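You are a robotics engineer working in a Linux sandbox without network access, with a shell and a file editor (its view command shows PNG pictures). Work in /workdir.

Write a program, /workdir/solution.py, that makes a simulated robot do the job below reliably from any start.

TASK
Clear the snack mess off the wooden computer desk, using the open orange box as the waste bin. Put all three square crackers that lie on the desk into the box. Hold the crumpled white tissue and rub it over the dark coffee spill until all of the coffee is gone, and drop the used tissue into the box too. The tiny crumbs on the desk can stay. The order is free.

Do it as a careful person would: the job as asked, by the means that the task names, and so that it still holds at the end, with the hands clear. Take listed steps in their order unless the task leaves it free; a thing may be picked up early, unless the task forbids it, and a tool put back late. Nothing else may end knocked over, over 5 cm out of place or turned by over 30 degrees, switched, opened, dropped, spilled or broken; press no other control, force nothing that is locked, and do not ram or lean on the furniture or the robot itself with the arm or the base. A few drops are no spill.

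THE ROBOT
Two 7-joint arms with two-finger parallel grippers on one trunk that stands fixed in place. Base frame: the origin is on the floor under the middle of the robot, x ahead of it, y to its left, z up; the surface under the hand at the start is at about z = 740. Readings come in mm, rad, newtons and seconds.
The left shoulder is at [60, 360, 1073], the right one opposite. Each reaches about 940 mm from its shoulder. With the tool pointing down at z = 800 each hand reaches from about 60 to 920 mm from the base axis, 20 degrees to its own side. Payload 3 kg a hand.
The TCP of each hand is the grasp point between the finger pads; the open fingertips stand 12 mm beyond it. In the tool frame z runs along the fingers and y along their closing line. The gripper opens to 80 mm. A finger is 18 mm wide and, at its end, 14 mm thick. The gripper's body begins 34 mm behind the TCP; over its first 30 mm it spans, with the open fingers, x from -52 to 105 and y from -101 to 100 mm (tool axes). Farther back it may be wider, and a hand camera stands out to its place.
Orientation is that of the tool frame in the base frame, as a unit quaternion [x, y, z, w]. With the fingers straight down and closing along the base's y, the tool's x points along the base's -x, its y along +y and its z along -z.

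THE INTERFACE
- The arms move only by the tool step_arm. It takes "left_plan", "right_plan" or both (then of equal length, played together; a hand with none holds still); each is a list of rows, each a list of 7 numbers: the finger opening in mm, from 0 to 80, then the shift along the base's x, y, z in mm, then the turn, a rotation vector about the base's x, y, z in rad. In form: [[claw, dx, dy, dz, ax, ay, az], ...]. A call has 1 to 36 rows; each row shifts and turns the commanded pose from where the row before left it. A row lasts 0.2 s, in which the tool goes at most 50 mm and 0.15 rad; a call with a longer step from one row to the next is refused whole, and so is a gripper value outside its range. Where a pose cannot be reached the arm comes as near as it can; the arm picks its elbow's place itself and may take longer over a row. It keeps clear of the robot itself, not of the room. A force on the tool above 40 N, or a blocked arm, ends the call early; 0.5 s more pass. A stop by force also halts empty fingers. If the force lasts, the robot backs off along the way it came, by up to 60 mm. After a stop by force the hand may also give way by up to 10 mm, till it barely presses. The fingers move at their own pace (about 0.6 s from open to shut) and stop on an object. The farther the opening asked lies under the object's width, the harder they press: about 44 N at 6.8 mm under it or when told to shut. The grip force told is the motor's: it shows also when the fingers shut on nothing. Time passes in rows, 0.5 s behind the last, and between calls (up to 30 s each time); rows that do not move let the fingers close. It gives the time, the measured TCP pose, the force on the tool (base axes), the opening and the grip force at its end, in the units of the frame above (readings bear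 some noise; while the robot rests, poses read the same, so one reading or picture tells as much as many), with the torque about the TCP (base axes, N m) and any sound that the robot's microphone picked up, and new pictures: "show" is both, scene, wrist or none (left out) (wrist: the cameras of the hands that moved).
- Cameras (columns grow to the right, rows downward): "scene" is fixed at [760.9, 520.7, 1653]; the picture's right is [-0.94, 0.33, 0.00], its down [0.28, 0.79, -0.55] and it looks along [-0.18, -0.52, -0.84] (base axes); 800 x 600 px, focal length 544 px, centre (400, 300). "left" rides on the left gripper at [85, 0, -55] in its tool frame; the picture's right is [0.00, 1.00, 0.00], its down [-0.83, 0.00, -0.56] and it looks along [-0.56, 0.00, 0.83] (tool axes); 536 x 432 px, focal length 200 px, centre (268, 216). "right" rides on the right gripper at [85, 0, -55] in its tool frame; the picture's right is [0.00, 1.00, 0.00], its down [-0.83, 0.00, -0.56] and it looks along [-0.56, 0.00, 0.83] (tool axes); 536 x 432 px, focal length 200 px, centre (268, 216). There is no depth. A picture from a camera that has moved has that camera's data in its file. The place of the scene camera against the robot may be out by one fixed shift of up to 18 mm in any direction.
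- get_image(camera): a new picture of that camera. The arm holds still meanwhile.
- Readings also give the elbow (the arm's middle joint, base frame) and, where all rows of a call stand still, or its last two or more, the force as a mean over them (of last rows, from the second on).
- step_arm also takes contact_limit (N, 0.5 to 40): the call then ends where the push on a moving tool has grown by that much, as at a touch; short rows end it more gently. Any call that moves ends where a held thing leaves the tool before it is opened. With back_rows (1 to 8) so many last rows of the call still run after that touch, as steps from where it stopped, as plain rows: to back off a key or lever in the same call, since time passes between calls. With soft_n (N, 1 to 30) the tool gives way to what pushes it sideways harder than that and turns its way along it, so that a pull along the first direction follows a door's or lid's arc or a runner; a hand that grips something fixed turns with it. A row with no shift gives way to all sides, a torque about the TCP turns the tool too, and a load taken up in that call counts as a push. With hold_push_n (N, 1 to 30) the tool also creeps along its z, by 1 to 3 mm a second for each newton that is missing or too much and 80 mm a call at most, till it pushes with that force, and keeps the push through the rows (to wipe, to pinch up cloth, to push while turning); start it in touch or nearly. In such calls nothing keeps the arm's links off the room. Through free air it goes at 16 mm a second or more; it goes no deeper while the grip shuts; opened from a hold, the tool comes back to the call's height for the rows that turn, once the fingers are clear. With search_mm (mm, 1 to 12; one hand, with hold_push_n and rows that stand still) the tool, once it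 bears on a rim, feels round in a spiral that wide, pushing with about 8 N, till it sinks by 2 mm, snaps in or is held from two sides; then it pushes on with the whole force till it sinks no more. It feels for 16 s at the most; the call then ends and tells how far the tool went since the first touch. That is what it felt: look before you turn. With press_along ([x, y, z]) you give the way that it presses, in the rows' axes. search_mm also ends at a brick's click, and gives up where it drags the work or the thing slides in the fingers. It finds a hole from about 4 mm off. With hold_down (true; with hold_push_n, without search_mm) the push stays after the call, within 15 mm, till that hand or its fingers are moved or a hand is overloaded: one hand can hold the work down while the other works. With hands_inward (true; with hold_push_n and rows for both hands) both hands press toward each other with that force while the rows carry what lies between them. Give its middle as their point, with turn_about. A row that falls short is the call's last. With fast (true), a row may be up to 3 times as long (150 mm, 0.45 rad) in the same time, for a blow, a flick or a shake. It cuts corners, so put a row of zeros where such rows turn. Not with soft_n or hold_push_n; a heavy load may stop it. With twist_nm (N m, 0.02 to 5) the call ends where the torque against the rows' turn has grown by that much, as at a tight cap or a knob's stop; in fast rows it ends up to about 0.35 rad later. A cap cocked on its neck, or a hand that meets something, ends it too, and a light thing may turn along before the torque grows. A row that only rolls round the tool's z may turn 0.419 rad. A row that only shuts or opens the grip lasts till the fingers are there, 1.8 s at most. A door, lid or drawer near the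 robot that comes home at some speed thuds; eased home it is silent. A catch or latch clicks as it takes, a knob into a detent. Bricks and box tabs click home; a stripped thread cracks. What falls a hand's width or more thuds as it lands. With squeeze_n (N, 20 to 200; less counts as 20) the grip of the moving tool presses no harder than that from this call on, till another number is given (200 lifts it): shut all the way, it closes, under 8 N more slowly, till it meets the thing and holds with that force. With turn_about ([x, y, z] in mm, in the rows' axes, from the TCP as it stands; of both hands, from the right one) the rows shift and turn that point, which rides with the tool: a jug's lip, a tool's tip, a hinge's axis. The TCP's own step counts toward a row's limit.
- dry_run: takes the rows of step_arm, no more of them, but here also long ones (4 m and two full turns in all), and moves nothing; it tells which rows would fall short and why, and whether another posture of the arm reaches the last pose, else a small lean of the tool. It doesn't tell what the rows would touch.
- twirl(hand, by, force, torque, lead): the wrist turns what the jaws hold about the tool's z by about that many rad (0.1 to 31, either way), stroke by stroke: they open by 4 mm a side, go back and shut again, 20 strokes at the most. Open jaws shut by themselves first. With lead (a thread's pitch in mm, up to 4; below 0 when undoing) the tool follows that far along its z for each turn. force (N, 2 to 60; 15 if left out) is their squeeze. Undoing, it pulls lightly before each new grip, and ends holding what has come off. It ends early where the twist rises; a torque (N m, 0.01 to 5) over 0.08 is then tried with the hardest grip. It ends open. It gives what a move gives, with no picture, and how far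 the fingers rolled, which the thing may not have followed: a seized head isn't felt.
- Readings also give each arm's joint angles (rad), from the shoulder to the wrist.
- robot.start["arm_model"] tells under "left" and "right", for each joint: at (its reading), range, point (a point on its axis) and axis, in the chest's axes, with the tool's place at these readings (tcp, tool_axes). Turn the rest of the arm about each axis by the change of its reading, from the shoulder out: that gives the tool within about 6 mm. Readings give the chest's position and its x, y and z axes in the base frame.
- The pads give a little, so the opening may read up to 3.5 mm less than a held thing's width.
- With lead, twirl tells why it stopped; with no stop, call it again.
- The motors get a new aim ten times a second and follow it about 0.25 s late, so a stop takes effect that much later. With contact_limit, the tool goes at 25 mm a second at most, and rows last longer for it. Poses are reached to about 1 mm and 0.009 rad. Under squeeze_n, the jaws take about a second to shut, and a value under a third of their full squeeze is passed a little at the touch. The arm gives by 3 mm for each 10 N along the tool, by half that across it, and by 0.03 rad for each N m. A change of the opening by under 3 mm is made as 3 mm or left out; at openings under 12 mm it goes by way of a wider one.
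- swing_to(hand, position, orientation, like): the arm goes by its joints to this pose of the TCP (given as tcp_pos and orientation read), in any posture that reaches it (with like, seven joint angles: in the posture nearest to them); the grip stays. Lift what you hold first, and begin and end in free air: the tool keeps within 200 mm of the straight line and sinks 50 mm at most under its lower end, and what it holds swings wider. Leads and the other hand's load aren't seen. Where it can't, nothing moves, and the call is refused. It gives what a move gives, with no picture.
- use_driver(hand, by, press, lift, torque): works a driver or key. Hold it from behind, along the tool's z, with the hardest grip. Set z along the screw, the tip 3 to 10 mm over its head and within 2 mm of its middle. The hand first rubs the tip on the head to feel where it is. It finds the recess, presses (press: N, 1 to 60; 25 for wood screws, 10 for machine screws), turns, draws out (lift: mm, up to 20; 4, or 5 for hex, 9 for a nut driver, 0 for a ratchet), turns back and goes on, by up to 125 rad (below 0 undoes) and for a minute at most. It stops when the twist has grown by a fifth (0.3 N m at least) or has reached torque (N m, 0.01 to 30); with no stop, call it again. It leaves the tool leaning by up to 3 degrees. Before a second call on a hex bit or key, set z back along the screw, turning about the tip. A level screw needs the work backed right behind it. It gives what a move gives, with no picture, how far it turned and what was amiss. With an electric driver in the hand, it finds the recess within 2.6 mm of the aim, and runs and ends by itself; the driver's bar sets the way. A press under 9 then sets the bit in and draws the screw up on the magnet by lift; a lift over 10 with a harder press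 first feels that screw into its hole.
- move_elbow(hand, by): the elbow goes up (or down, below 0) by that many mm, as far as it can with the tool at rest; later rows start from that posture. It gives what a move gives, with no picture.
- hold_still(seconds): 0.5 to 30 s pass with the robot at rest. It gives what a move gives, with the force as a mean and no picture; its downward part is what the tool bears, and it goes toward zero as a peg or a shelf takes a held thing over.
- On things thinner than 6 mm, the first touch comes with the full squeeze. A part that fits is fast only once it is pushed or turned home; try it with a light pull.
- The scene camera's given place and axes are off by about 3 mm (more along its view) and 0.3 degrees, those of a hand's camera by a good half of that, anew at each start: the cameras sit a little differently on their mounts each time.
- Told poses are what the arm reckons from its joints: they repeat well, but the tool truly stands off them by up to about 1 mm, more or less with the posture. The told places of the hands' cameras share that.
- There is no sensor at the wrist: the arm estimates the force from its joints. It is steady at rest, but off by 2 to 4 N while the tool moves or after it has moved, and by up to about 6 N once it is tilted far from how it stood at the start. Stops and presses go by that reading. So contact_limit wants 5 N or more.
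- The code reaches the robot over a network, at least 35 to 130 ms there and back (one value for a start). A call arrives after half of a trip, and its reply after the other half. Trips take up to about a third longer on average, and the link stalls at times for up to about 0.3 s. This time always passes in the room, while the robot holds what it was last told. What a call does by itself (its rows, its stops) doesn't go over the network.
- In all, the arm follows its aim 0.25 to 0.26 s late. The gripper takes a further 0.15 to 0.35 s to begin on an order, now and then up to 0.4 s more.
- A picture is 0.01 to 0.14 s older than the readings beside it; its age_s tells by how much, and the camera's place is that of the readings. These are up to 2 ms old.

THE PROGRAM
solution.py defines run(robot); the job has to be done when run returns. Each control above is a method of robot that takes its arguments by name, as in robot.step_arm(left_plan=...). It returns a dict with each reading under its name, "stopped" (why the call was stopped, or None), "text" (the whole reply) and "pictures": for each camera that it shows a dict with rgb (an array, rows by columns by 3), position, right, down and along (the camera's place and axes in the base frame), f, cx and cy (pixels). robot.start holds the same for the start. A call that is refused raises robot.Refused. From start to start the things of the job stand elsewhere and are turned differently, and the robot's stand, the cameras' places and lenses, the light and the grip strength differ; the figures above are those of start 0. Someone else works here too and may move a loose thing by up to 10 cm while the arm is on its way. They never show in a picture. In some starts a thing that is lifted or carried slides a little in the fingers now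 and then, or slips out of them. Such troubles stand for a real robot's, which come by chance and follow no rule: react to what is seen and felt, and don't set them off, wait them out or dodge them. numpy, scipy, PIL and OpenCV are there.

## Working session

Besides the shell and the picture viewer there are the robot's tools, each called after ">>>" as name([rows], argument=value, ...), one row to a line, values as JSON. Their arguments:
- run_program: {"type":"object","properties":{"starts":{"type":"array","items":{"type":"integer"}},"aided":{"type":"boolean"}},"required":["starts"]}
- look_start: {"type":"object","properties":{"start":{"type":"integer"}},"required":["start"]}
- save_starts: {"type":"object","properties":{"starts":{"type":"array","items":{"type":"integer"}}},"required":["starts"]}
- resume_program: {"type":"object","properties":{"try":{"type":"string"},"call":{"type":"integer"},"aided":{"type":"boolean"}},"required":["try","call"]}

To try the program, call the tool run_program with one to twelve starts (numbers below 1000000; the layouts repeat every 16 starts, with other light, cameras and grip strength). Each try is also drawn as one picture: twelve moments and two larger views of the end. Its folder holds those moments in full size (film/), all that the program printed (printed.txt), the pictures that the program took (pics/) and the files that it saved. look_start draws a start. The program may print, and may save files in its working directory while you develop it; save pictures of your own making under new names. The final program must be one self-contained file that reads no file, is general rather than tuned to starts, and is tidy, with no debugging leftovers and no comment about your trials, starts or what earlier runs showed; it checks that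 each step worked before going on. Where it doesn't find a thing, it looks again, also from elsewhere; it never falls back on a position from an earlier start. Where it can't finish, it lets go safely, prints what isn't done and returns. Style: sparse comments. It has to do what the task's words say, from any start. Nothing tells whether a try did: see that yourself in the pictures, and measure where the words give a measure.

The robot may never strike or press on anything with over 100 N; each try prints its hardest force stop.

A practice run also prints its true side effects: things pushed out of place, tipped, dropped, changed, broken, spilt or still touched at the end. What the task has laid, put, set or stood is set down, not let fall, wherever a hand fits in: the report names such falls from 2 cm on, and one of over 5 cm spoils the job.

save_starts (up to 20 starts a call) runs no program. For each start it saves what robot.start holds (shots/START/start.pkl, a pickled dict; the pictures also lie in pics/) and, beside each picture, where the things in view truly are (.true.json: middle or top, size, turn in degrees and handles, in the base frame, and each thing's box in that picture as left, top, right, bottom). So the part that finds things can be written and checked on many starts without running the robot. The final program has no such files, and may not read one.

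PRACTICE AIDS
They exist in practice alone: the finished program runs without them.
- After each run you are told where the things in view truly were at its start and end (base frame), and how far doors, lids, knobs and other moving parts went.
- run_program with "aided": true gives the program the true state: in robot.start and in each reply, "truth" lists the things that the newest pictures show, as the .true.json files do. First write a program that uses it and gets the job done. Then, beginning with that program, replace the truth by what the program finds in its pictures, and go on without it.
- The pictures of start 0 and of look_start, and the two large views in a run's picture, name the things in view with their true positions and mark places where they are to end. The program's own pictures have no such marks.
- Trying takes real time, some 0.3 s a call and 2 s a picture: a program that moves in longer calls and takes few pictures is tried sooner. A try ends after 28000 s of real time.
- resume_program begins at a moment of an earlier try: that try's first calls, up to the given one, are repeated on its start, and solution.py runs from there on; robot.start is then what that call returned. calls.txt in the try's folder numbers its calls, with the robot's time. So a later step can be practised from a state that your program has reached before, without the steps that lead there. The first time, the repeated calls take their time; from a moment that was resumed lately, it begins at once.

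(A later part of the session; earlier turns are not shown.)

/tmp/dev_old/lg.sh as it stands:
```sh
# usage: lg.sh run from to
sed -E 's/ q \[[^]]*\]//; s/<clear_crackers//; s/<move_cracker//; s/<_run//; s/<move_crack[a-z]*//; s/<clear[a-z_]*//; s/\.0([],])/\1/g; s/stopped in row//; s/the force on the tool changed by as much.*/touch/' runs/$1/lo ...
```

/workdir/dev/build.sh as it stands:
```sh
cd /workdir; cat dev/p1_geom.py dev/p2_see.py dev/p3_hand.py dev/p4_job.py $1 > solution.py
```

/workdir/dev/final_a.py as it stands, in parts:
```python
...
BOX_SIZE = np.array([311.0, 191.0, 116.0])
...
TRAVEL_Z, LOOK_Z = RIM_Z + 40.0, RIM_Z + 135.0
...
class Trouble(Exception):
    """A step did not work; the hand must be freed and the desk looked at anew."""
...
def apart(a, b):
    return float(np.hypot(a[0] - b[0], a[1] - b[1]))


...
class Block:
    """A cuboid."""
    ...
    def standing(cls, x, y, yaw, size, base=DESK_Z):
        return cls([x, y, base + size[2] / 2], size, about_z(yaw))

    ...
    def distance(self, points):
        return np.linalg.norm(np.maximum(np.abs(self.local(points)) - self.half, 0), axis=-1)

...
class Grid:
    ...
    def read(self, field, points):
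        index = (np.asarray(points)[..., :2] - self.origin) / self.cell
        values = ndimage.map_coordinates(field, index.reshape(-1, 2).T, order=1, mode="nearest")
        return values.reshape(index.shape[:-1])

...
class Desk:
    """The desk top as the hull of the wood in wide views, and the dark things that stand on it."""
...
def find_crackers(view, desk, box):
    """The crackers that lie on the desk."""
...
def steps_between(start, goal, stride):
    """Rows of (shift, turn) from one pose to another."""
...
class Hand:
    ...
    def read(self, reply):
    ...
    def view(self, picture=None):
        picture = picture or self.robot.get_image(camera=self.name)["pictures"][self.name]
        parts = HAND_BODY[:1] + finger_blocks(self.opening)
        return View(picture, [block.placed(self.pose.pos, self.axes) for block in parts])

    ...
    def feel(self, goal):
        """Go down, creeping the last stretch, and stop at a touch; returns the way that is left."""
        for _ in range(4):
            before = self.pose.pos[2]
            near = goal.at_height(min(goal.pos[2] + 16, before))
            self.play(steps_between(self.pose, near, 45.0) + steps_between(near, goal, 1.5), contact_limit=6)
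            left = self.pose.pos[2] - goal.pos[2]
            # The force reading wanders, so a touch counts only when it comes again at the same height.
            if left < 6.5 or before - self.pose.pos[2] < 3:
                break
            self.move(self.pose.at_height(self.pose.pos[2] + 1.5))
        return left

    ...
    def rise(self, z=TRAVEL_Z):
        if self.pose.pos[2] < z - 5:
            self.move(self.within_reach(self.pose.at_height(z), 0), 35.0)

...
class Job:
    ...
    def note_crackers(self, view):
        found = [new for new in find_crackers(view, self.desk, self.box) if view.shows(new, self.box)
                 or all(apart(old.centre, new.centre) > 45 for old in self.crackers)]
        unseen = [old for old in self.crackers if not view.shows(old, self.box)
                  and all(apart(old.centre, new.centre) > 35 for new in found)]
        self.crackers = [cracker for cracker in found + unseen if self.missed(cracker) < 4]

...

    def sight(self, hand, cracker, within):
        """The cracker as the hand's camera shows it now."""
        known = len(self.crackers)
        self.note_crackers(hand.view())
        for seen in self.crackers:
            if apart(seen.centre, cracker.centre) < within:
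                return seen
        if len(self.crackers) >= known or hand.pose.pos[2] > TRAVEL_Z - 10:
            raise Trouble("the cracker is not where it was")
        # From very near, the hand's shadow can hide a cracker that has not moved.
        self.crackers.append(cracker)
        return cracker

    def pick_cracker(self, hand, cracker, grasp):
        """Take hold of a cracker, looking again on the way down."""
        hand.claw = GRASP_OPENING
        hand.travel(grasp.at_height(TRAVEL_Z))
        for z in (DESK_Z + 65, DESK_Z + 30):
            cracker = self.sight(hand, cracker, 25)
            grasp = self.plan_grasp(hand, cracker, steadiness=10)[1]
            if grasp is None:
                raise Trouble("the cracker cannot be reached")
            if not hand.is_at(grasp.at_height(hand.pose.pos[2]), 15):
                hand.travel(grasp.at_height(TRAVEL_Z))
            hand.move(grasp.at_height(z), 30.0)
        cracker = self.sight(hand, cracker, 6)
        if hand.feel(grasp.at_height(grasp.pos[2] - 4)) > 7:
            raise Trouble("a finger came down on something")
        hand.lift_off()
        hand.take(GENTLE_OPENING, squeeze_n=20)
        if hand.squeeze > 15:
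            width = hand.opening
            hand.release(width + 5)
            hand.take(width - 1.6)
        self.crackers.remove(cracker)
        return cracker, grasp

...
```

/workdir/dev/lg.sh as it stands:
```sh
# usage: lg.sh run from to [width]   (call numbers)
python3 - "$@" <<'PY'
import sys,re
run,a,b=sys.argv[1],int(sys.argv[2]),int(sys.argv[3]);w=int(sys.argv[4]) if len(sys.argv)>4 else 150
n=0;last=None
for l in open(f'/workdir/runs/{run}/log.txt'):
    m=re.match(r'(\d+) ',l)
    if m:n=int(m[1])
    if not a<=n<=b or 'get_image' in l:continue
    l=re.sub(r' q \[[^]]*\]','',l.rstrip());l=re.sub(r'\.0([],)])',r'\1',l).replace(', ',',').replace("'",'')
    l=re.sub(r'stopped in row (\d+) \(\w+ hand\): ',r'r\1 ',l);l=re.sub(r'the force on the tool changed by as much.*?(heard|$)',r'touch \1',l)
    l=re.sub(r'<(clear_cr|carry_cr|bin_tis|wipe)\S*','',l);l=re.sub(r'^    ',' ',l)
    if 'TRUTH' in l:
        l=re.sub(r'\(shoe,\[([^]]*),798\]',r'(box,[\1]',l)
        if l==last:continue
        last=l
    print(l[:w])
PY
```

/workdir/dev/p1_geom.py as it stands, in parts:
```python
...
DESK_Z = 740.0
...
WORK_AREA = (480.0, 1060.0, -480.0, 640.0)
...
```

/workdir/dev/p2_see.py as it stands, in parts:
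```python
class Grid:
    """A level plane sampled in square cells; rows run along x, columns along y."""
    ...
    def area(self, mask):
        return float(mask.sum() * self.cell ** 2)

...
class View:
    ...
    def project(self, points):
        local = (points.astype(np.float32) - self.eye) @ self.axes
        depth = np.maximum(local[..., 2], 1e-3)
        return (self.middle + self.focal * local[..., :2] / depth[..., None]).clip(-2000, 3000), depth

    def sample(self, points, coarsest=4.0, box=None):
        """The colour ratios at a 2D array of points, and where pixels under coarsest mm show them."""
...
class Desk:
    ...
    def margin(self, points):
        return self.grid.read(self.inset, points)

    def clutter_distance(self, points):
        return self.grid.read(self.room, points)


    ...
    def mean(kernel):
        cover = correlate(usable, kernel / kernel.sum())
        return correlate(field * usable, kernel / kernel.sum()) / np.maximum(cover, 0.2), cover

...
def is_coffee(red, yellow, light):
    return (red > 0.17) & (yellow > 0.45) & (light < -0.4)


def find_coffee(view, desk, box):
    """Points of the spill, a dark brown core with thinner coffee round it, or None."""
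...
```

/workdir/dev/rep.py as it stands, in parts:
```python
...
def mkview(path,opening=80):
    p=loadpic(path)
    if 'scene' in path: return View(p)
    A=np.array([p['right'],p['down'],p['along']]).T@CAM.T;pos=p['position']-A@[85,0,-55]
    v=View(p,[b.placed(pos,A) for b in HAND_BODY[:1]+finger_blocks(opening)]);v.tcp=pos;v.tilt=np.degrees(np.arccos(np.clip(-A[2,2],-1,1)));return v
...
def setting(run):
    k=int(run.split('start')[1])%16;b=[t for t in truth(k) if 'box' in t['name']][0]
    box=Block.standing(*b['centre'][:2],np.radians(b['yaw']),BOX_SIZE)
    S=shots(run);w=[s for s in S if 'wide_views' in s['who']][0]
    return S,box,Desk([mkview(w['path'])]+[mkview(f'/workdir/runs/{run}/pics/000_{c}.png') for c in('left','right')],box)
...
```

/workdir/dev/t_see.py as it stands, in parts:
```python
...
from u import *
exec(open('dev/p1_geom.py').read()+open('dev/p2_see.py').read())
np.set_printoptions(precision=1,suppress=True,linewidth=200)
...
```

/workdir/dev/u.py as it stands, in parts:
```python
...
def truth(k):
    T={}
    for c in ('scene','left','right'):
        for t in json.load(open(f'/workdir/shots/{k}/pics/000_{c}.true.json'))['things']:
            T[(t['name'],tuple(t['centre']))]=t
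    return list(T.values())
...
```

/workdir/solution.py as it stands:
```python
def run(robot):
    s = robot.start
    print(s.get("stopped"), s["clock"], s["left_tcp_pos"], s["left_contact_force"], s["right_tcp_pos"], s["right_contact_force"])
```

```bash
cd /workdir && sh dev/lg.sh 020_start209 1 122 120 | grep -v "TRUTH\|^ find" | cut -c1-112
```

```text
1 t3.1 R [779.3,-166.9,991.7] o 80.0 0.0 f [0.5,-0.6,0.5] move<travel<look_at_box<survey
3 t6.4 R [519.3,-401,1019.9] o 80.0 0.1 f [1,-0.5,-0.3] move<travel<make_room<wide_views<survey
4 t8.9 L [670.2,220.7,1019.8] o 80.0 0.0 f [-0.1,-0.3,0.6] move<travel<wide_views<survey
6 t12.9 L [824.9,22.9,896.2] o 66.0 0.0 f [0.9,1.6,0.6] move<travel<pick_cracker
8 t15.6 L [822.3,25.8,805] o 66.0 0.2 f [1.1,0.6,1.2] move<pick_cracker
10 t17.2 L [823.4,25.5,770.1] o 66.0 0.0 f [-0.5,1.2,1.5] move<pick_cracker
12 t21.0 L [824.6,25.9,754.8] o 66.0 0.0 f [-0.2,1,2] feel<pick_cracker STOP r12 touch 
13 t21.8 L [824.5,25.8,755.9] o 66.0 0.1 f [-0.6,0.9,1.3] move<lift_off<pick_cracker
14 t23.5 L [824.5,25.9,755.8] o 43.6 10.1 f [-0.6,0.9,1.4] take<pick_cracker
15 t24.3 L [824,26,769.2] o 43.6 9.9 f [0.4,0.7,-0.4] move
16 t26.1 L [684.6,80.4,770.6] o 43.6 10.1 f [0.5,1.5,0.6] move
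17 t28.9 L [683.6,79.8,755.7] o 43.6 9.7 f [0.5,1.5,1.8] feel
18 t30.2 L [683.6,79.8,755.7] o 65.5 0.0 f [0.5,1.4,1.9] release
19 t31.8 L [683.1,80,895] o 65.5 0.1 f [0.6,1.3,0.8] move<rise
21 t35.5 L [520.7,399.6,1020.9] o 65.5 0.0 f [-0.4,-1,0.1] move<travel<make_room
22 t39.4 R [685.4,79,897.4] o 66.0 0.0 f [0.9,-0.9,0] move<travel<pick_cracker
24 t41.6 R [685.1,77.7,804.3] o 66.0 0.0 f [0.7,-0.2,-1.2] move<pick_cracker
26 t43.9 R [685.2,77.6,770.2] o 66.0 0.1 f [-0.4,-0.9,0.5] move<pick_cracker
28 t47.7 R [686,78,752.7] o 65.8 0.0 f [0.2,0,-0.1] feel<pick_cracker STOP r12 touch 
29 t48.5 R [686.3,77.9,753.6] o 66.0 0.0 f [0.6,-0.1,-0.6] move<lift_off<pick_cracker
30 t50.2 R [686.3,77.8,753.6] o 43.6 11.0 f [0.7,-0.2,-0.7] take<pick_cracker
31 t51.8 R [685.7,78,895.8] o 43.6 10.6 f [0.2,-0.6,-0.4] move<rise<travel<look_at_box<lower_into_box
32 t53.8 R [784.8,-165.3,991] o 43.6 11.1 f [0,0,0.2] move<travel<look_at_box<lower_into_box
34 t55.9 R [745.6,-140.3,991.4] o 43.6 11.2 f [-0.2,0.1,0] move<lower_into_box
35 t57.2 R [746.1,-141.2,896.4] o 43.6 10.8 f [-0.6,0.1,0.4] move<lower_into_box
36 t64.8 R [745.2,-140.1,757.6] o 43.6 10.6 f [0.2,-0.3,2] feel<lower_into_box
37 t66.2 R [745.2,-140.1,757.6] o 55.6 0.0 f [0.1,-0.4,2.2] release
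38 t67.5 R [745.3,-140.6,895.9] o 55.6 0.0 f [0.5,-1,0.6] move<rise<travel<look_at_box
39 t68.7 R [781.1,-167.6,990.9] o 55.6 0.0 f [0.7,-0.7,0.3] move<travel<look_at_box
41 t72.5 R [519.5,-400.3,1020] o 55.6 0.0 f [1.1,0.1,0.6] move<travel<make_room
42 t76.2 L [693,-9,897] o 65.5 0.1 f [0.2,0.5,0.4] move<travel<pick_cracker
44 t78.5 L [692.4,-6.8,804] o 65.5 0.1 f [0.4,0.3,0.9] move<pick_cracker
46 t80.1 L [693.5,-8.6,770.9] o 65.5 0.1 f [-0.2,0.5,0.3] move<pick_cracker
48 t83.8 L [691.7,-8.9,754.3] o 65.5 0.0 f [0.8,-0.1,0.2] feel<pick_cracker STOP r12 touch 
49 t84.6 L [691.6,-9,755.2] o 65.5 0.0 f [0.8,-0.2,0] move<lift_off<pick_cracker
50 t86.6 L [691.5,-9,755.3] o 44.2 14.8 f [0.6,-0.2,0] take<pick_cracker
51 t87.4 L [691.9,-8.6,769.6] o 44.2 14.8 f [0.8,-0.9,-0.6] move
52 t88.5 L [698.4,50.1,769.2] o 44.2 14.6 f [0.6,-0.8,0.2] move
53 t91.3 L [699.6,49.9,755.6] o 44.2 14.9 f [0.7,-0.6,0.6] feel
54 t92.8 L [699.6,49.9,755.6] o 66.1 0.1 f [0.7,-0.6,0.6] release
55 t94.4 L [698.9,50.1,895.2] o 66.1 0.2 f [0.7,0.5,-0.7] move<rise
57 t99.0 L [520.1,400.1,1020.3] o 66.1 0.1 f [0.3,-1,0.9] move<travel<make_room
58 t101.9 R [698.1,45.4,897.3] o 65.5 0.1 f [1.3,-0.8,0.5] move<travel<pick_cracker
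60 t104.1 R [696.4,43.7,803.3] o 65.5 0.0 f [0.6,-0.8,0.8] move<pick_cracker
62 t105.9 R [698.3,48.6,769.9] o 65.5 0.1 f [0.2,-0.7,0.8] move<pick_cracker
64 t109.7 R [699.1,48.4,753.2] o 65.5 0.0 f [0.2,-0.7,0.7] feel<pick_cracker STOP r12 touch 
65 t110.5 R [699,48.4,754.3] o 65.5 0.0 f [0.2,0.2,0.5] move<lift_off<pick_cracker
66 t112.2 R [698.8,48.5,754.3] o 43.6 9.8 f [0.2,0.1,0.4] take<pick_cracker
67 t113.8 R [698.6,48,895.7] o 43.6 9.9 f [1,-1,0.5] move<rise<travel<look_at_box<lower_into_box
68 t115.5 R [782.3,-166.6,991.9] o 43.6 10.0 f [0.3,0.1,0.7] move<travel<look_at_box<lower_into_box
70 t121.1 R [745.2,-194.9,990.8] o 43.6 10.2 f [0.6,-0.3,0.6] move<lower_into_box
71 t122.3 R [745.9,-193.8,896.9] o 43.6 9.9 f [0.6,-0.8,1.1] move<lower_into_box
72 t130.0 R [746.2,-194.5,760.7] o 43.6 9.8 f [-0.3,-1.3,2] feel<lower_into_box
73 t131.2 R [746,-194.1,759.9] o 55.6 0.1 f [0.1,-0.7,0.9] release
74 t132.6 R [745.8,-194.2,895.2] o 55.6 0.0 f [0.3,-0.2,-0.7] move<rise<travel<look_at_box
75 t133.9 R [781.4,-167.8,991.6] o 55.6 0.1 f [0.1,0.6,0.5] move<travel<look_at_box
77 t137.6 R [519.6,-398.7,1020] o 55.6 0.1 f [0.1,-0.4,0.6] move<travel<make_room
78 t144.1 L [888.2,118.9,894.8] o 66.1 0.1 f [-0.4,1.2,0.9] move<travel<pick_cracker
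80 t146.1 L [887.9,120.4,806] o 66.1 0.0 f [-0.3,0.4,0.9] move<pick_cracker
82 t147.8 L [887.2,120.1,769.8] o 66.1 0.1 f [-0.8,0.3,1.3] move<pick_cracker
84 t151.5 L [887.8,119.8,755.3] o 66.1 0.0 f [-0.8,0.8,2.6] feel<pick_cracker STOP r12 touch 
85 t152.2 L [887.4,119.8,756.1] o 66.1 0.0 f [-1,0.7,2] move<lift_off<pick_cracker
86 t154.2 L [887.4,119.8,756.1] o 43.6 10.0 f [-0.9,0.8,1.9] take<pick_cracker
87 t155.0 L [887.1,120.9,769.1] o 43.6 9.9 f [0.5,0.9,0.6] move
88 t157.7 L [699.3,65.2,770.8] o 43.6 9.9 f [-1.2,1.4,0.5] move
89 t160.9 L [698.9,65.1,755.7] o 43.6 9.9 f [-0.1,1,2.4] feel STOP r11 touch 
90 t163.0 L [698.9,64.2,755.7] o 65.5 0.0 f [-0.2,1,1.6] release
91 t164.6 L [698.5,64.4,896.6] o 65.5 0.0 f [-0.9,0.7,1.2] move<rise
93 t171.6 L [519.5,401.4,1021.3] o 65.5 0.1 f [-1.1,-0.8,-1.1] move<travel<make_room
94 t174.7 R [698.7,66.4,895.3] o 65.5 0.0 f [1,0.4,0.4] move<travel<pick_cracker
96 t176.7 R [702.8,65.3,805.9] o 65.5 0.0 f [0.5,-0.9,1.4] move<pick_cracker
98 t178.4 R [700.3,65.1,770.1] o 65.5 0.0 f [1.3,0.9,-0.4] move<pick_cracker
100 t182.1 R [700.5,65.5,752.6] o 65.5 0.0 f [0,-0.4,1.3] feel<pick_cracker STOP r12 touch 
101 t182.8 R [700.2,64.2,753.6] o 65.5 0.0 f [0.7,-0.3,0.4] move<lift_off<pick_cracker
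102 t184.6 R [700.6,65.1,753.8] o 43.6 10.5 f [1,-0.4,0.2] take<pick_cracker
103 t186.2 R [700.5,64.8,895.3] o 43.6 9.8 f [-0.2,0,1] move<rise<travel<look_at_box<lower_into_box
104 t188.7 R [783.9,-166.6,991.9] o 43.6 9.9 f [0.4,0,0.3] move<travel<look_at_box<lower_into_box
106 t189.9 R [818.9,-189.9,992.5] o 43.6 10.1 f [0.3,0.4,1.1] move<lower_into_box
107 t191.2 R [820.9,-195.3,893.7] o 43.6 10.0 f [0.5,0,-0.6] move<lower_into_box
108 t198.8 R [820.2,-192.2,758.2] o 43.6 10.1 f [0.5,-0.1,0.8] feel<lower_into_box
109 t199.9 R [820.3,-192.2,758.1] o 55.6 0.0 f [0.2,-0.3,0.6] release
110 t201.3 R [820.1,-192.4,895.1] o 55.6 0.1 f [-0.2,0.3,-1.1] move<rise<travel<look_at_box
111 t202.4 R [784,-166.3,991.6] o 55.6 0.0 f [0,-0.3,-0.4] move<travel<look_at_box
114 t206.2 R [519.8,-399.7,1021.5] o 55.6 0.0 f [0.7,0.1,0.9] move<travel<make_room<pinch_tissue
115 t208.9 L [763.5,332.1,927.3] o 59.5 0.1 f [-0.8,-0.9,-0.4] move<travel<pinch_tissue
117 t210.5 L [763.3,331.6,784.2] o 59.5 0.1 f [-1,0.8,-0.7] move<pinch_tissue
119 t214.2 L [764.7,332,753.5] o 59.5 0.1 f [-0.9,-0.6,0.4] feel<pinch_tissue STOP r12 touch 
120 t215.3 L [764.7,332,753.3] o 59.5 0.0 f [-2.3,-0.1,5.1] pinch_tissue
121 t221.1 L [764.6,331.6,753.4] o 2.2 4.4 f [-1.4,0.1,3.6] take<pinch_tissue
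122 t223.4 L [764.5,330.8,892.6] o 2.2 4.6 f [0.1,0.2,0.8] move<rise<pinch_tissue
```

>>> resume_program(try="019_start209", call=119)

```text
start 209: the program ran to its end; ended at 209 s after 0 calls; force stops 1, the hardest at 40 N; side effects: tissue is still touched; picture: runs/024_start209/film.png
truly, at the start (base frame, mm): cracker middle [690.0, -15.0, 744.0], turned -113.0 degrees; shoe box middle [782.0, -165.0, 798.0], turned 1.0 degrees; cracker middle [825.0, 25.0, 744.0], turned -47.0 degrees; cracker middle [888.0, 119.0, 744.0], turned 80.0 degrees; crumpled tissue middle [766.0, 332.0, 745.0], its own corners [[649.0, 301.0, 742.0], [825.0, 228.0, 741.0], [885.0, 364.0, 740.0], [706.0, 436.0, 747.0]], 98% lying open
truly, at the end (base frame, mm): cracker middle [746.0, -188.0, 748.0], turned 90.0 degrees; shoe box middle [782.0, -165.0, 798.0], turned 1.0 degrees; cracker middle [746.0, -139.0, 748.0], turned 0.0 degrees; cracker middle [820.0, -191.0, 748.0], turned 0.0 degrees; crumpled tissue middle [766.0, 332.0, 743.0], its own corners [[646.0, 302.0, 743.0], [824.0, 228.0, 741.0], [886.0, 364.0, 741.0], [705.0, 437.0, 748.0]], 100% lying open; black vape middle [984.0, 372.0, 784.0], turned -10.0 degrees; black laptop middle [978.0, 598.0, 748.0], turned -74.0 degrees; white laptop lid middle [795.0, -490.0, 754.0], turned to -0.0 degrees (shut 0.0, open 110.0); white laptop middle [800.0, -490.0, 745.0], turned 180.0 degrees; monitor middle [1109.0, 188.0, 943.0], turned -88.0 degrees
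truly, parts that move: white laptop lid turns from 0 (shut) to 110 (open) degrees: -0 at the start, -0 to -0 on the way, -0 at the end; black laptop lid turns from 0 (shut) to 110 (open) degrees: 94 at the start, 94 to 94 on the way, 94 at the end
stopped in row 10 (left hand): the force on the tool changed by as much as was asked; the commanded pose now lies on the row's line, as far along as the tool got 208.7 [764.3, 332.5, 753.6] [-0.8, -1.9, 1.9] [520.1, -400.0, 1020.1] [-0.2, 0.4, 0.6]
```

>>> resume_program(try="019_start209", call=88)

```text
start 209: the program ran to its end; ended at 153 s after 0 calls; force stops 1, the hardest at 40 N; side effects: cracker is still touched; picture: runs/025_start209/film.png
truly, at the start (base frame, mm): cracker middle [690.0, -15.0, 744.0], turned -113.0 degrees; shoe box middle [782.0, -165.0, 798.0], turned 1.0 degrees; cracker middle [825.0, 25.0, 744.0], turned -47.0 degrees; cracker middle [888.0, 119.0, 744.0], turned 80.0 degrees; crumpled tissue middle [766.0, 332.0, 745.0], its own corners [[649.0, 301.0, 742.0], [825.0, 228.0, 741.0], [885.0, 364.0, 740.0], [706.0, 436.0, 747.0]], 98% lying open
truly, at the end (base frame, mm): cracker middle [746.0, -188.0, 748.0], turned 90.0 degrees; shoe box middle [782.0, -165.0, 798.0], turned 1.0 degrees; cracker middle [746.0, -139.0, 748.0], turned 0.0 degrees; cracker middle [701.0, 66.0, 758.0], turned 80.0 degrees; crumpled tissue middle [766.0, 332.0, 745.0], its own corners [[649.0, 301.0, 742.0], [825.0, 228.0, 741.0], [885.0, 364.0, 740.0], [706.0, 436.0, 747.0]], 98% lying open; white laptop lid middle [795.0, -490.0, 754.0], turned to -0.0 degrees (shut 0.0, open 110.0); white laptop middle [800.0, -490.0, 745.0], turned 180.0 degrees; black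 vape middle [984.0, 372.0, 784.0], turned -10.0 degrees
truly, parts that move: white laptop lid turns from 0 (shut) to 110 (open) degrees: -0 at the start, -0 to -0 on the way, -0 at the end
None 152.6 [699.2, 66.0, 769.8] [-1.4, 0.3, 0.2] [520.6, -400.2, 1020.3] [0.0, -0.1, 0.6]
```

>>> resume_program(try="019_start209", call=84)

```text
start 209: the program ran to its end; ended at 146 s after 0 calls; force stops 1, the hardest at 40 N; side effects: none; picture: runs/026_start209/film.png
truly, at the start (base frame, mm): cracker middle [690.0, -15.0, 744.0], turned -113.0 degrees; shoe box middle [782.0, -165.0, 798.0], turned 1.0 degrees; cracker middle [825.0, 25.0, 744.0], turned -47.0 degrees; cracker middle [888.0, 119.0, 744.0], turned 80.0 degrees; crumpled tissue middle [766.0, 332.0, 745.0], its own corners [[649.0, 301.0, 742.0], [825.0, 228.0, 741.0], [885.0, 364.0, 740.0], [706.0, 436.0, 747.0]], 98% lying open
truly, at the end (base frame, mm): cracker middle [746.0, -188.0, 748.0], turned 90.0 degrees; shoe box middle [782.0, -165.0, 798.0], turned 1.0 degrees; cracker middle [746.0, -139.0, 748.0], turned 0.0 degrees; cracker middle [888.0, 119.0, 744.0], turned 80.0 degrees; crumpled tissue middle [766.0, 332.0, 745.0], its own corners [[649.0, 301.0, 742.0], [825.0, 228.0, 741.0], [885.0, 364.0, 740.0], [706.0, 436.0, 747.0]], 98% lying open; black vape middle [984.0, 372.0, 784.0], turned -10.0 degrees; monitor middle [1109.0, 188.0, 943.0], turned -88.0 degrees; monitor cord middle [1227.0, -36.0, 767.0]; white laptop lid middle [795.0, -490.0, 754.0], turned to -0.0 degrees (shut 0.0, open 110.0); white laptop middle [800.0, -490.0, 745.0], turned 180.0 degrees; small grey cup middle [1145.0, -200.0, 765.0], turned 0.0 degrees
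truly, parts that move: white laptop lid turns from 0 (shut) to 110 (open) degrees: -0 at the start, -0 to -0 on the way, -0 at the end
stopped in row 11 (left hand): the force on the tool passed its limit at 40 N (the readings are from after the stop); the commanded pose is now the measured one 146.2 [887.0, 120.9, 755.1] [0.0, 0.7, 2.8] [520.5, -400.3, 1020.3] [0.7, -0.4, 0.5]
```

```bash
cd /workdir && sed -n 76,90p runs/019_start209/calls.txt; grep -E "^(78|80|82|84|85|86) " runs/020_start209/log.txt | cut -c1-330; grep -h "feel<pick" runs/016_*/log.txt runs/020_*/log.txt | awk '{print $3,$4,$5,$6,$10,$11,$12,$13}' | sort -k2 -t'[' -n | tail -12
```

```text
76 129.1 s get_image
77 132.6 s step_arm
78 138.9 s step_arm
79 139.0 s get_image
80 141.0 s step_arm
81 141.1 s get_image
82 142.7 s step_arm
83 142.8 s get_image
84 146.2 s step_arm
85 147.0 s step_arm
86 148.9 s step_arm
87 149.9 s step_arm
88 152.6 s step_arm
89 155.7 s step_arm
90 158.0 s step_arm
78 t144.1 L [888.2, 118.9, 894.8] o 66.1 0.1 f [-0.4, 1.2, 0.9] q [-0.01, 1.08, 0.45, 1.12, -0.81, 0.46, -2.61] move<travel<pick_cracker<carry_cracker<clear_crackers 
80 t146.1 L [887.9, 120.4, 806.0] o 66.1 0.0 f [-0.3, 0.4, 0.9] q [0.04, 1.26, 0.38, 1.01, -0.84, 0.38, -2.56] move<pick_cracker<carry_cracker<clear_crackers 
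82 t147.8 L [887.2, 120.1, 769.8] o 66.1 0.1 f [-0.8, 0.3, 1.3] q [0.06, 1.35, 0.36, 0.92, -0.84, 0.36, -2.57] move<pick_cracker<carry_cracker<clear_crackers 
84 t151.5 L [887.8, 119.8, 755.3] o 66.1 0.0 f [-0.8, 0.8, 2.6] q [0.07, 1.4, 0.36, 0.87, -0.84, 0.35, -2.58] feel<pick_cracker<carry_cracker<clear_crackers STOP stopped in row 12 (left hand): the force on the tool changed by as much as was asked; the commanded pose now lies on the row's line, as far along as t
85 t152.2 L [887.4, 119.8, 756.1] o 66.1 0.0 f [-1.0, 0.7, 2.0] q [0.07, 1.4, 0.35, 0.88, -0.84, 0.35, -2.58] move<lift_off<pick_cracker<carry_cracker<clear_crackers 
86 t154.2 L [887.4, 119.8, 756.1] o 43.6 10.0 f [-0.9, 0.8, 1.9] q [0.07, 1.4, 0.35, 0.88, -0.84, 0.35, -2.58] take<pick_cracker<carry_cracker<clear_crackers 
L [844.9, 75.4, 754.7] f [1.3, -0.4, 3.3]
L [849.3, 37.7, 755.1] f [1.8, 0.1, 2.1]
L [851.6, 230.3, 753.7] f [-0.1, 0.5, -0.4]
L [859.9, 25.9, 754.9] f [-1.7, -0.4, -0.1]
L [860.2, 305.0, 755.9] f [1.0, 0.8, 1.7]
L [861.7, 250.3, 754.0] f [0.6, 1.4, -1.9]
L [865.6, 186.4, 754.5] f [-0.5, 1.5, 0.2]
L [868.5, 185.9, 754.9] f [-1.2, -1.9, 2.2]
L [871.3, 176.3, 754.8] f [0.7, 2.2, 4.5]
L [872.6, 185.9, 754.8] f [1.7, 0.4, 0.1]
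L [882.7, 132.0, 755.0] f [-1.8, 0.2, 0.3]
L [887.8, 119.8, 755.3] f [-0.8, 0.8, 2.6]
```

```bash
cd /workdir && cp dev/final_a.py solution.py; n=$(grep -n "PRINT Trying" runs/020_start214/log.txt | head -1 | cut -d: -f1); c=$(head -$n runs/020_start214/log.txt | grep -E "^[0-9]+ " | tail -1 | cut -d' ' -f1); sh dev/lg.sh 020_start214 $((c-6)) $((c+8)) 170; echo; grep "find_film\|rub<wipe" runs/020_start213/log.txt | grep find_film; cat > dev/tr.py <<'EOF'
# replay cracker sightings of a logger-free run
exec(open('/workdir/dev/rep.py').read())
for run in sys.argv[1:]:
    k=int(run.split('start')[1])%16;b=[t for t in truth(k) if 'box' in t['name']][0]
    box=Block.standing(*b['centre'][:2],np.radians(b['yaw']),BOX_SIZE)
    w=sorted(glob.glob(f'/workdir/runs/{run}/pics/*_left.png'))[1]
    desk=Desk([mkview(w)]+[mkview(f'/workdir/runs/{run}/pics/000_{c}.png') for c in('left','right')],box)
    print(run)
    for f in sorted(glob.glob(f'/workdir/runs/{run}/pics/*.png'))[3:]:
        if 'scene' in f: continue
        v=mkview(f,66)
        if box.distance(np.array([*v.tcp[:2],800]))==0: continue
        C=find_crackers(v,desk,box)
        if C or v.tcp[2]<780: print(' ',f.split('/')[-1][:5],v.tcp.round().astype(int),[(*c.centre[:2].round().astype(int).tolist(),round(np.degrees(c.yaw))) for c in C])
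EOF
python3 dev/tr.py 019_start213 019_start214
```

```text
72 t116.4 L [865.6,186.4,754.5] o 65.7 0.1 f [-0.5,1.5,0.2] feel<pick_cracker STOP r12 touch 
73 t117.1 L [865.7,186.2,755.3] o 65.7 0.0 f [-0.4,1.3,-0.8] move<lift_off<pick_cracker
74 t117.9 L [865.6,186.4,756.3] o 65.7 0.0 f [0.2,1.4,0.2] move<lift_off<pick_cracker
75 t119.5 L [865.6,186.6,756.2] o 43.7 7.4 f [0.2,1.6,0.5] take<pick_cracker
76 t120.4 L [865.4,186.5,769.6] o 43.7 7.2 f [1.2,1.5,0] move
77 t122.4 L [678.7,96.5,770.7] o 40.1 0.0 f [-0.3,0.7,-0.3] move STOP r7 the held thing left the tool; the commanded pose is now the measured one
78 t123.6 L [678.7,96,770.8] o 40.1 0.0 f [0.4,1.1,0.4] move
   PRINT Trying again: the left hand lost what it held.
79 t125.0 L [678.6,96,770.8] o 65.9 0.0 f [0.4,0.9,0.4] release<get_clear<free_hands
80 t126.3 L [678.5,96.4,895.6] o 65.9 0.0 f [-0.7,2.9,0.3] move<rise<get_clear<free_hands
81 t127.6 R [520.4,-399.9,1019.8] o 65.7 0.1 f [-0.3,-1.3,-0.3] release<get_clear<free_hands
82 t130.0 L [519.8,398.9,1020.6] o 65.9 0.2 f [-0.6,0.3,0] move<travel<make_room<look_at_box
83 t132.9 R [752.4,-150.9,991.4] o 65.7 0.1 f [-1.7,0.6,-1.2] move<travel<look_at_box
 TRUTH [(crac,[732,120,744],81),(box,[755,-150],0),(crac,[788,-125,748],-89),(crac,[716,-125,748],-180),(crum,[716,382,745],None)]
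 find_box (752.3,-149.2,0)
 find_binned [[713,-122],[784,-124]]
85 t136.3 R [518.5,-400.2,1019.6] o 65.7 0.0 f [-1.6,0.5,-0.6] move<travel<make_room<wide_views
86 t138.1 L [670.4,220.8,1019.7] o 65.9 0.0 f [-0.6,-0.1,-0.6] move<travel<wide_views

    find_film (1150, array([701.8, 145.6]), array([746.8, 253.6]))
    find_film (2842, array([707.8, 163.6]), array([767.8, 219.1]))
    find_film 0
    find_film (2596, array([712.3, 151.6]), array([772.3, 253.6]))
    find_film 0
    find_film 0
    find_film 0
    find_film 0
    find_film 0
    find_film 0
    find_film 0
    find_film 0
    find_film 0
    find_film 0
    find_film 0
    find_film 0
019_start213
  007_l [ 670  222 1019] [(636, 116, 44), (722, 88, 16), (783, 17, 23)]
  011_r [636 117 897] [(636, 117, 44), (785, 17, 24), (723, 88, 15)]
  014_r [637 117 806] [(636, 116, 44), (788, 10, 20)]
  016_r [635 117 769] [(636, 117, 44)]
  035_r [724  89 896] [(723, 88, 16), (784, 17, 24)]
  037_r [723  88 804] [(723, 88, 15), (785, 17, 24)]
  039_r [724  88 770] [(724, 89, 16)]
  059_l [785  16 896] [(785, 15, 24)]
  062_l [785  15 804] [(784, 15, 23)]
  064_l [784  16 770] []
  071_l [784  15 895] [(846, 28, 17)]
  074_l [845  34 895] [(847, 28, 18)]
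  076_l [845  34 805] [(846, 28, 18)]
  078_l [844  34 769] []
  090_l [685  65 894] [(691, 55, 29)]
  094_r [692  55 896] [(691, 56, 29)]
  097_r [691  57 805] [(691, 55, 30)]
  099_r [691  56 770] [(691, 55, 29)]
019_start214
  007_l [ 670  219 1018] [(629, 137, 38), (766, 29, 18), (869, 185, 77)]
  011_r [628 138 895] [(625, 141, 38), (764, 32, 17)]
  014_r [625 141 805] [(625, 141, 38), (765, 31, 17)]
  016_r [625 140 770] [(626, 141, 38)]
  036_l [764  31 896] [(764, 29, 17)]
  039_l [763  30 803] [(764, 30, 18)]
  041_l [764  31 768] [(764, 31, 16)]
  053_l [691  67 894] [(691, 64, 18), (866, 184, 79)]
  057_r [692  64 896] [(688, 64, 17), (856, 189, 77)]
  059_r [688  63 806] [(674, 30, 16), (868, 188, 77)]
  061_r [684  74 769] [(658, -10, 16)]
  071_r [656  -4 896] [(665, -10, 18)]
  073_r [663  -5 805] [(665, -12, 17)]
  075_r [662  -6 770] [(666, -14, 17)]
  090_r [664  55 897] [(660, 62, 16), (868, 186, 76)]
  092_r [660  61 805] [(659, 62, 18)]
  094_r [659  62 770] [(660, 62, 18)]
  114_l [867 185 894] [(871, 183, 77)]
  116_l [872 184 805] [(870, 186, 78)]
  118_l [870 187 769] [(867, 187, 77)]
  129_l [677  95 895] [(679, 93, 78)]
  132_r [678  94 895] [(679, 96, 77)]
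  135_r [679  95 806] [(680, 95, 77)]
  137_r [679  95 770] [(680, 96, 77)]
```

```bash
cd /workdir && grep "find_coffee" runs/020_start213/log.txt; cat > /tmp/t.py <<'EOF'
exec(open('/workdir/dev/rep.py').read())
S,box,desk=setting('020_start213');T=[]
sp=[s for s in S if 'look_at_spill' in s['who']]
for s in (sp[1],sp[4],sp[-1]):
    v=mkview(s['path'],s['op']);im=cv2.imread(s['path']);c=find_coffee(v,desk,box)
    if c is not None:
        px,_=v.project(np.c_[c,np.full(len(c),740)]);hull=cv2.convexHull(px.astype(np.int32));cv2.polylines(im,[hull],True,(0,255,0))
    T.append(im)
cv2.imwrite('/tmp/a.png',np.hstack(T))
EOF
python3 /tmp/t.py
```

```text
    find_coffee (array([710., 164.]), array([770., 216.]))
    find_coffee (array([710., 168.]), array([764., 216.]))
    find_coffee (array([944., 316.]), array([1012.,  390.]))
    find_coffee (array([922., 416.]), array([964., 446.]))
    find_coffee (array([948., 290.]), array([1028.,  378.]))
    find_coffee (array([948., 312.]), array([1016.,  382.]))
    find_coffee (array([922., 416.]), array([962., 438.]))
    find_coffee None
```

View /tmp/a.png

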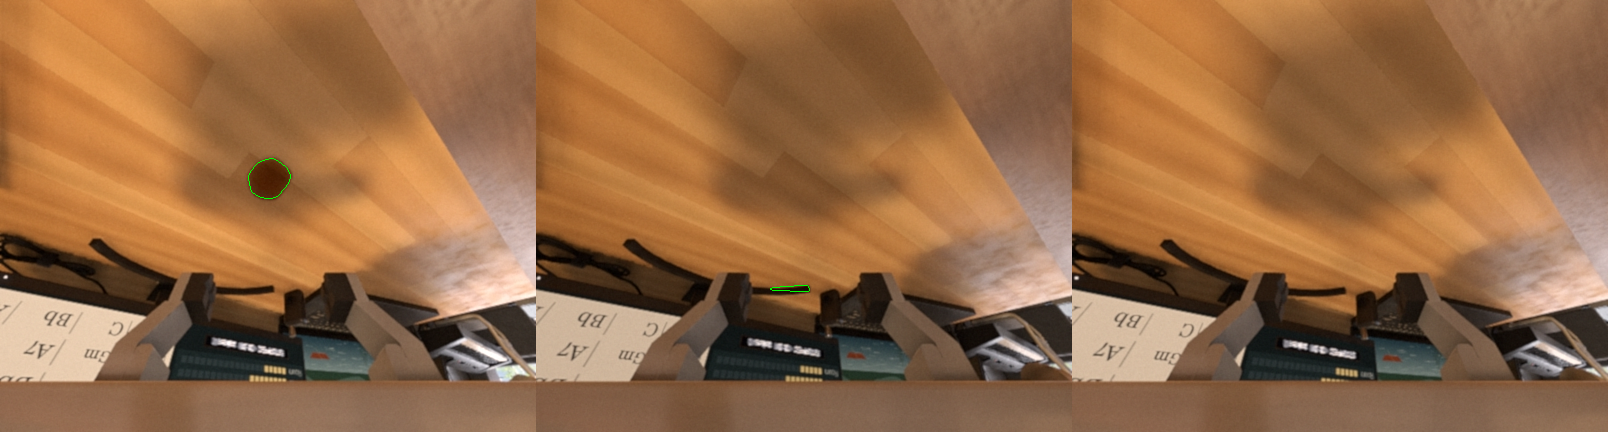

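```bash
cd /workdir && cat > dev/t11.py <<'EOF'
exec(open('/workdir/dev/rep.py').read())
from multiprocessing import Pool
def blobs(view,desk,box):
    grid = Grid(WORK_AREA, DESK_Z, 2)
    red, yellow, light, seen = view.sample(grid.points, box=box)
    seen &= (desk.margin(grid.points) > 4) & (box.distance(grid.points) > 12)
    for blob in grid.blobs(seen & (yellow > 0.16) & (light < -0.3), 14):
        core=blob & is_coffee(red, yellow, light)
        if grid.area(blob) < 16000 and grid.area(core) > 150:
            p=grid.points[blob].mean(0)
            yield (p[0],p[1],p[0]-desk.front,grid.area(blob),grid.area(core),*(np.median(c[core]) for c in(red,yellow,light)),desk.clutter_distance(p),np.median(desk.clutter_distance(grid.points[blob])))
def one(run):
    k=int(run.split('start')[1])%16;b=[t for t in truth(k) if 'box' in t['name']][0]
    box=Block.standing(*b['centre'][:2],np.radians(b['yaw']),BOX_SIZE)
    w=sorted(glob.glob(f'/workdir/runs/{run}/pics/*_left.png'))[1]
    desk=Desk([mkview(w)]+[mkview(f'/workdir/runs/{run}/pics/000_{c}.png') for c in('left','right')],box)
    c=find_coffee(mkview(w),desk,box).mean(0);out=[]
    for f in sorted(glob.glob(f'/workdir/runs/{run}/pics/*.png')):
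        try:v=mkview(f,66)
        except Trouble: continue
        if 'scene' not in f and (v.tcp[2]<880 or box.distance(np.array([*v.tcp[:2],800]))==0): continue
        kind='survey' if f==w else 'scene' if 'scene' in f else 'spill' if abs(v.tilt-11.46)<1 and 'right' in f else 'other'
        for r in blobs(v,desk,box): out.append((run,f.split('/')[-1],kind,apart(r,c)<45,r))
    return out
cv2.setNumThreads(1)
R=sum(Pool(2).map(one,[r.split('/')[-1] for r in sorted(glob.glob('/workdir/runs/01[69]_*')+glob.glob('/workdir/runs/020_*'))]),[])
import pickle;pickle.dump(R,open('/tmp/R.pkl','wb'))
print('x y depth area core red yellow light clutter clutmed')
for kind in('survey','scene','spill','other'):
  for real in(True,False):
    A=np.array([r[4] for r in R if r[2]==kind and r[3]==real])
    if len(A): print(kind,real,len(A));print(np.percentile(A,[0,5,50,95,100],axis=0))
EOF
time python3 dev/t11.py
```

```text
x y depth area core red yellow light clutter clutmed
survey True 27
[[ 735.62   87.24  153.92 2060.   1664.      0.36    0.89   -1.2   269.05  268.82]
 [ 737.5    87.79  155.31 2132.8  1740.8     0.36    0.92   -1.19  269.54  269.12]
 [ 740.75  141.17  162.49 2440.   2252.      0.48    1.21   -1.08  274.53  274.42]
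 [ 774.72  189.72  170.01 2537.6  2370.8     0.5     1.33   -0.84  279.24  278.47]
 [ 787.28  190.13  174.99 2544.   2396.      0.52    1.35   -0.83  279.48  278.63]]
scene True 27
[[ 727.14   81.17  143.14 1276.   1232.      0.34    0.55   -1.13  261.72  260.84]
 [ 730.11   90.52  145.79 2146.   1608.8     0.36    0.62   -1.11  265.1   265.29]
 [ 740.72  144.45  161.9  2456.   2276.      0.47    1.16   -0.97  274.82  275.27]
 [ 775.02  189.11  174.77 2546.4  2399.2     0.52    1.34   -0.8   287.57  283.9 ]
 [ 785.9   202.8   177.64 2556.   2412.      0.56    1.58   -0.76  291.46  291.45]]
spill True 54
[[ 733.14   86.4   151.86 1992.    996.      0.2     0.49   -1.55  269.98  269.68]
 [ 733.36   88.82  152.08 2062.4  1310.2     0.34    0.83   -1.51  270.17  270.17]
 [ 737.18  142.11  159.36 2146.   1650.      0.36    0.88   -1.27  275.95  276.36]
 [ 787.    193.89  168.16 2520.4  2306.8     0.49    0.99   -1.22  281.71  282.21]
 [ 787.23  195.29  168.69 4376.   2368.      0.5     1.04   -0.98  283.51  284.01]]
spill False 38
[[ 910.87  326.36  330.87  284.    152.      0.2     0.51   -2.06    0.      0.  ]
 [ 920.41  336.04  340.41  437.4   163.4     0.21    0.51   -1.99    0.      0.  ]
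 [ 944.18  426.17  364.18  688.    274.      0.23    0.55   -1.72    0.      0.  ]
 [ 991.37  472.29  411.37 1612.2   440.4     0.27    0.61   -1.65    1.36    2.  ]
 [1003.14  473.12  423.14 1768.    568.      0.3     0.62   -1.65    2.08    2.  ]]
other True 211
[[ 721.64   74.42  137.64  200.    188.      0.19    0.49   -1.84  261.57  258.9 ]
 [ 734.3    86.53  151.85 1204.    548.      0.31    0.53   -1.43  269.63  269.66]
 [ 738.65  142.14  160.53 2216.   1648.      0.42    0.83   -1.1   276.27  276.07]
 [ 786.13  192.03  170.11 2488.   2270.      0.54    1.36   -0.83  283.7   283.19]
 [ 788.52  202.78  184.   5864.   3024.      0.58    1.51   -0.68  301.92  302.07]]
other False 9
[[ 907.17  361.01  327.17  412.    160.      0.19    0.5    -2.02    0.      0.  ]
 [ 918.08  386.92  339.4   431.2   161.6     0.2     0.52   -2.01    0.      0.  ]
 [ 941.34  427.05  361.94  608.    208.      0.21    0.56   -1.73    0.      0.  ]
 [ 997.91  490.02  417.91  852.8   352.8     0.23    0.59   -1.6     1.89    3.47]
 [1019.03  502.93  439.03  896.    396.      0.24    0.59   -1.59    2.22    5.12]]
real	0m28.354s
user	0m48.758s
sys	0m3.155s
```

```bash
cd /workdir && python3 - <<'EOF'
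def sub(path,a,b):
    s=open(path).read(); assert s.count(a)==1,(path,a,s.count(a)); open(path,'w').write(s.replace(a,b))
sub('dev/p2_see.py',"""    seen &= (desk.margin(grid.points) > 4) & (box.distance(grid.points) > 12)
    for blob in grid.blobs(seen & (yellow > 0.16)""","""    seen &= (desk.margin(grid.points) > 4) & (box.distance(grid.points) > 12)
    seen &= desk.clutter_distance(grid.points) > 16
    for blob in grid.blobs(seen & (yellow > 0.16)""")
sub('dev/p3_hand.py',"steps_between(near, goal, 1.5)","steps_between(near, goal, 0.8)")
s=open('dev/p4_job.py').read()
a=s.index("    def sight(self");b=s.index("    def pick_cracker(self")
s=s[:a]+'''    def sight(self, hand, cracker, within):
        """The cracker as the hand's camera shows it now, from higher up if the hand's shadow hides it."""
        while True:
            self.note_crackers(hand.view())
            for seen in self.crackers:
                if apart(seen.centre, cracker.centre) < within:
                    return seen
            if hand.pose.pos[2] > TRAVEL_Z - 20:
                raise Trouble("the cracker is not where it was")
            hand.rise(hand.pose.pos[2] + 40)

'''+s[b:]
open('dev/p4_job.py','w').write(s)
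EOF
sh dev/build.sh && cp solution.py dev/final_b.py && diff dev/final_a.py solution.py; sed -i 's/seen &= (desk.margin(grid.points) > 4) & (box.distance(grid.points) > 12)/seen \&= (desk.margin(grid.points) > 4) \& (box.distance(grid.points) > 12) \& (desk.clutter_distance(grid.points) > 16)/' dev/t11.py && python3 dev/t11.py | grep -v '^ *\['; cat dev/t_see.py | head -40
python3 - <<'EOF'
import cv2,glob,numpy as np
T=[]
for r in sorted(glob.glob('/workdir/runs/019_*'))[:12]:
    F=sorted(glob.glob(r+'/film/*.png'))
    Y=[]
    for f in (F[0],F[-1]):
        b,g,rr=cv2.split(np.log(cv2.GaussianBlur(cv2.imread(f).astype('f4'),(0,0),1.2)+3));Y.append(g-b)
    im=np.clip((Y[1]-Y[0])*900+128,0,255).astype('u1');im=cv2.cvtColor(cv2.resize(im,(400,300),interpolation=cv2.INTER_AREA),cv2.COLOR_GRAY2BGR)
    cv2.putText(im,r[-3:],(4,24),0,0.8,(0,0,255),2);T.append(im)
cv2.imwrite('/tmp/a.png',np.vstack([np.hstack(T[i:i+4]) for i in range(0,12,4)]))
EOF
```

```text
469a470
>     seen &= desk.clutter_distance(grid.points) > 16
636c637
<             self.play(steps_between(self.pose, near, 45.0) + steps_between(near, goal, 1.5), contact_limit=6)
---
>             self.play(steps_between(self.pose, near, 45.0) + steps_between(near, goal, 0.8), contact_limit=6)
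942,952c943,951
<         """The cracker as the hand's camera shows it now."""
<         known = len(self.crackers)
<         self.note_crackers(hand.view())
<         for seen in self.crackers:
<             if apart(seen.centre, cracker.centre) < within:
<                 return seen
<         if len(self.crackers) >= known or hand.pose.pos[2] > TRAVEL_Z - 10:
<             raise Trouble("the cracker is not where it was")
<         # From very near, the hand's shadow can hide a cracker that has not moved.
<         self.crackers.append(cracker)
<         return cracker
---
>         """The cracker as the hand's camera shows it now, from higher up if the hand's shadow hides it."""
>         while True:
>             self.note_crackers(hand.view())
>             for seen in self.crackers:
>                 if apart(seen.centre, cracker.centre) < within:
>                     return seen
>             if hand.pose.pos[2] > TRAVEL_Z - 20:
>                 raise Trouble("the cracker is not where it was")
>             hand.rise(hand.pose.pos[2] + 40)
x y depth area core red yellow light clutter clutmed
survey True 27
scene True 27
spill True 54
other True 211
import sys,time;sys.path.insert(0,'dev')
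from u import *
exec(open('dev/p1_geom.py').read()+open('dev/p2_see.py').read())
np.set_printoptions(precision=1,suppress=True,linewidth=200)
def own(s,h):
    p=np.array(s[h+'_tcp_pos']);A=Rotation.from_quat(s[h+'_orientation']).as_matrix()
    return [b.placed(p,A) for b in HAND_BODY[:1]+finger_blocks(s[h+'_opening'])]
for k in range(int(sys.argv[1]),int(sys.argv[2])):
    s=start(k);T=truth(k);t0=time.time()
    V={c:View(s['pictures'][c],own(s,c) if c!='scene' else ()) for c in('left','right','scene')}
    b=[t for t in T if 'box' in t['name']][0];tb=Block.standing(*b['centre'][:2],np.radians(b['yaw']),BOX_SIZE)
    ti=[t for t in T if 'tissue' in t['name']][0]['centre']
    desk=Desk([V['left'],V['right']],tb);o=f'{k} front {desk.front-ti[0]:.0f}'
    for c,v in V.items():
        f=find_box(v,tb);o+=f' | {c[0]} box '+('--' if f is None else '%.0f/%.1f'%(apart(f.centre,tb.centre),np.degrees(wrap(f.yaw-tb.yaw,np.pi))))
        o+=' cr'
        for q in find_crackers(v,desk,tb):
            t=min((t for t in T if t['name']=='cracker'),key=lambda t:apart(t['centre'],q.centre))
            d=apart(t['centre'],q.centre)
            o+=' %.0f/%.0f'%(d,np.degrees(wrap(q.yaw-np.radians(t['yaw']),np.pi/2))) if d<30 else f' FALSE{q.centre[:2]}'
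        if c!='right':
            f=find_coffee(v,desk,tb);o+=' cof '+('--' if f is None else '%.0f'%apart(f.mean(0),(ti[0]+12,ti[1]-205)))
            f=find_clean_tissue(v,desk,tb);o+=' tis '+('--' if f is None else '%.0f'%apart(f.mean(0),ti))
    print(o,'%.1fs'%(time.time()-t0))
```

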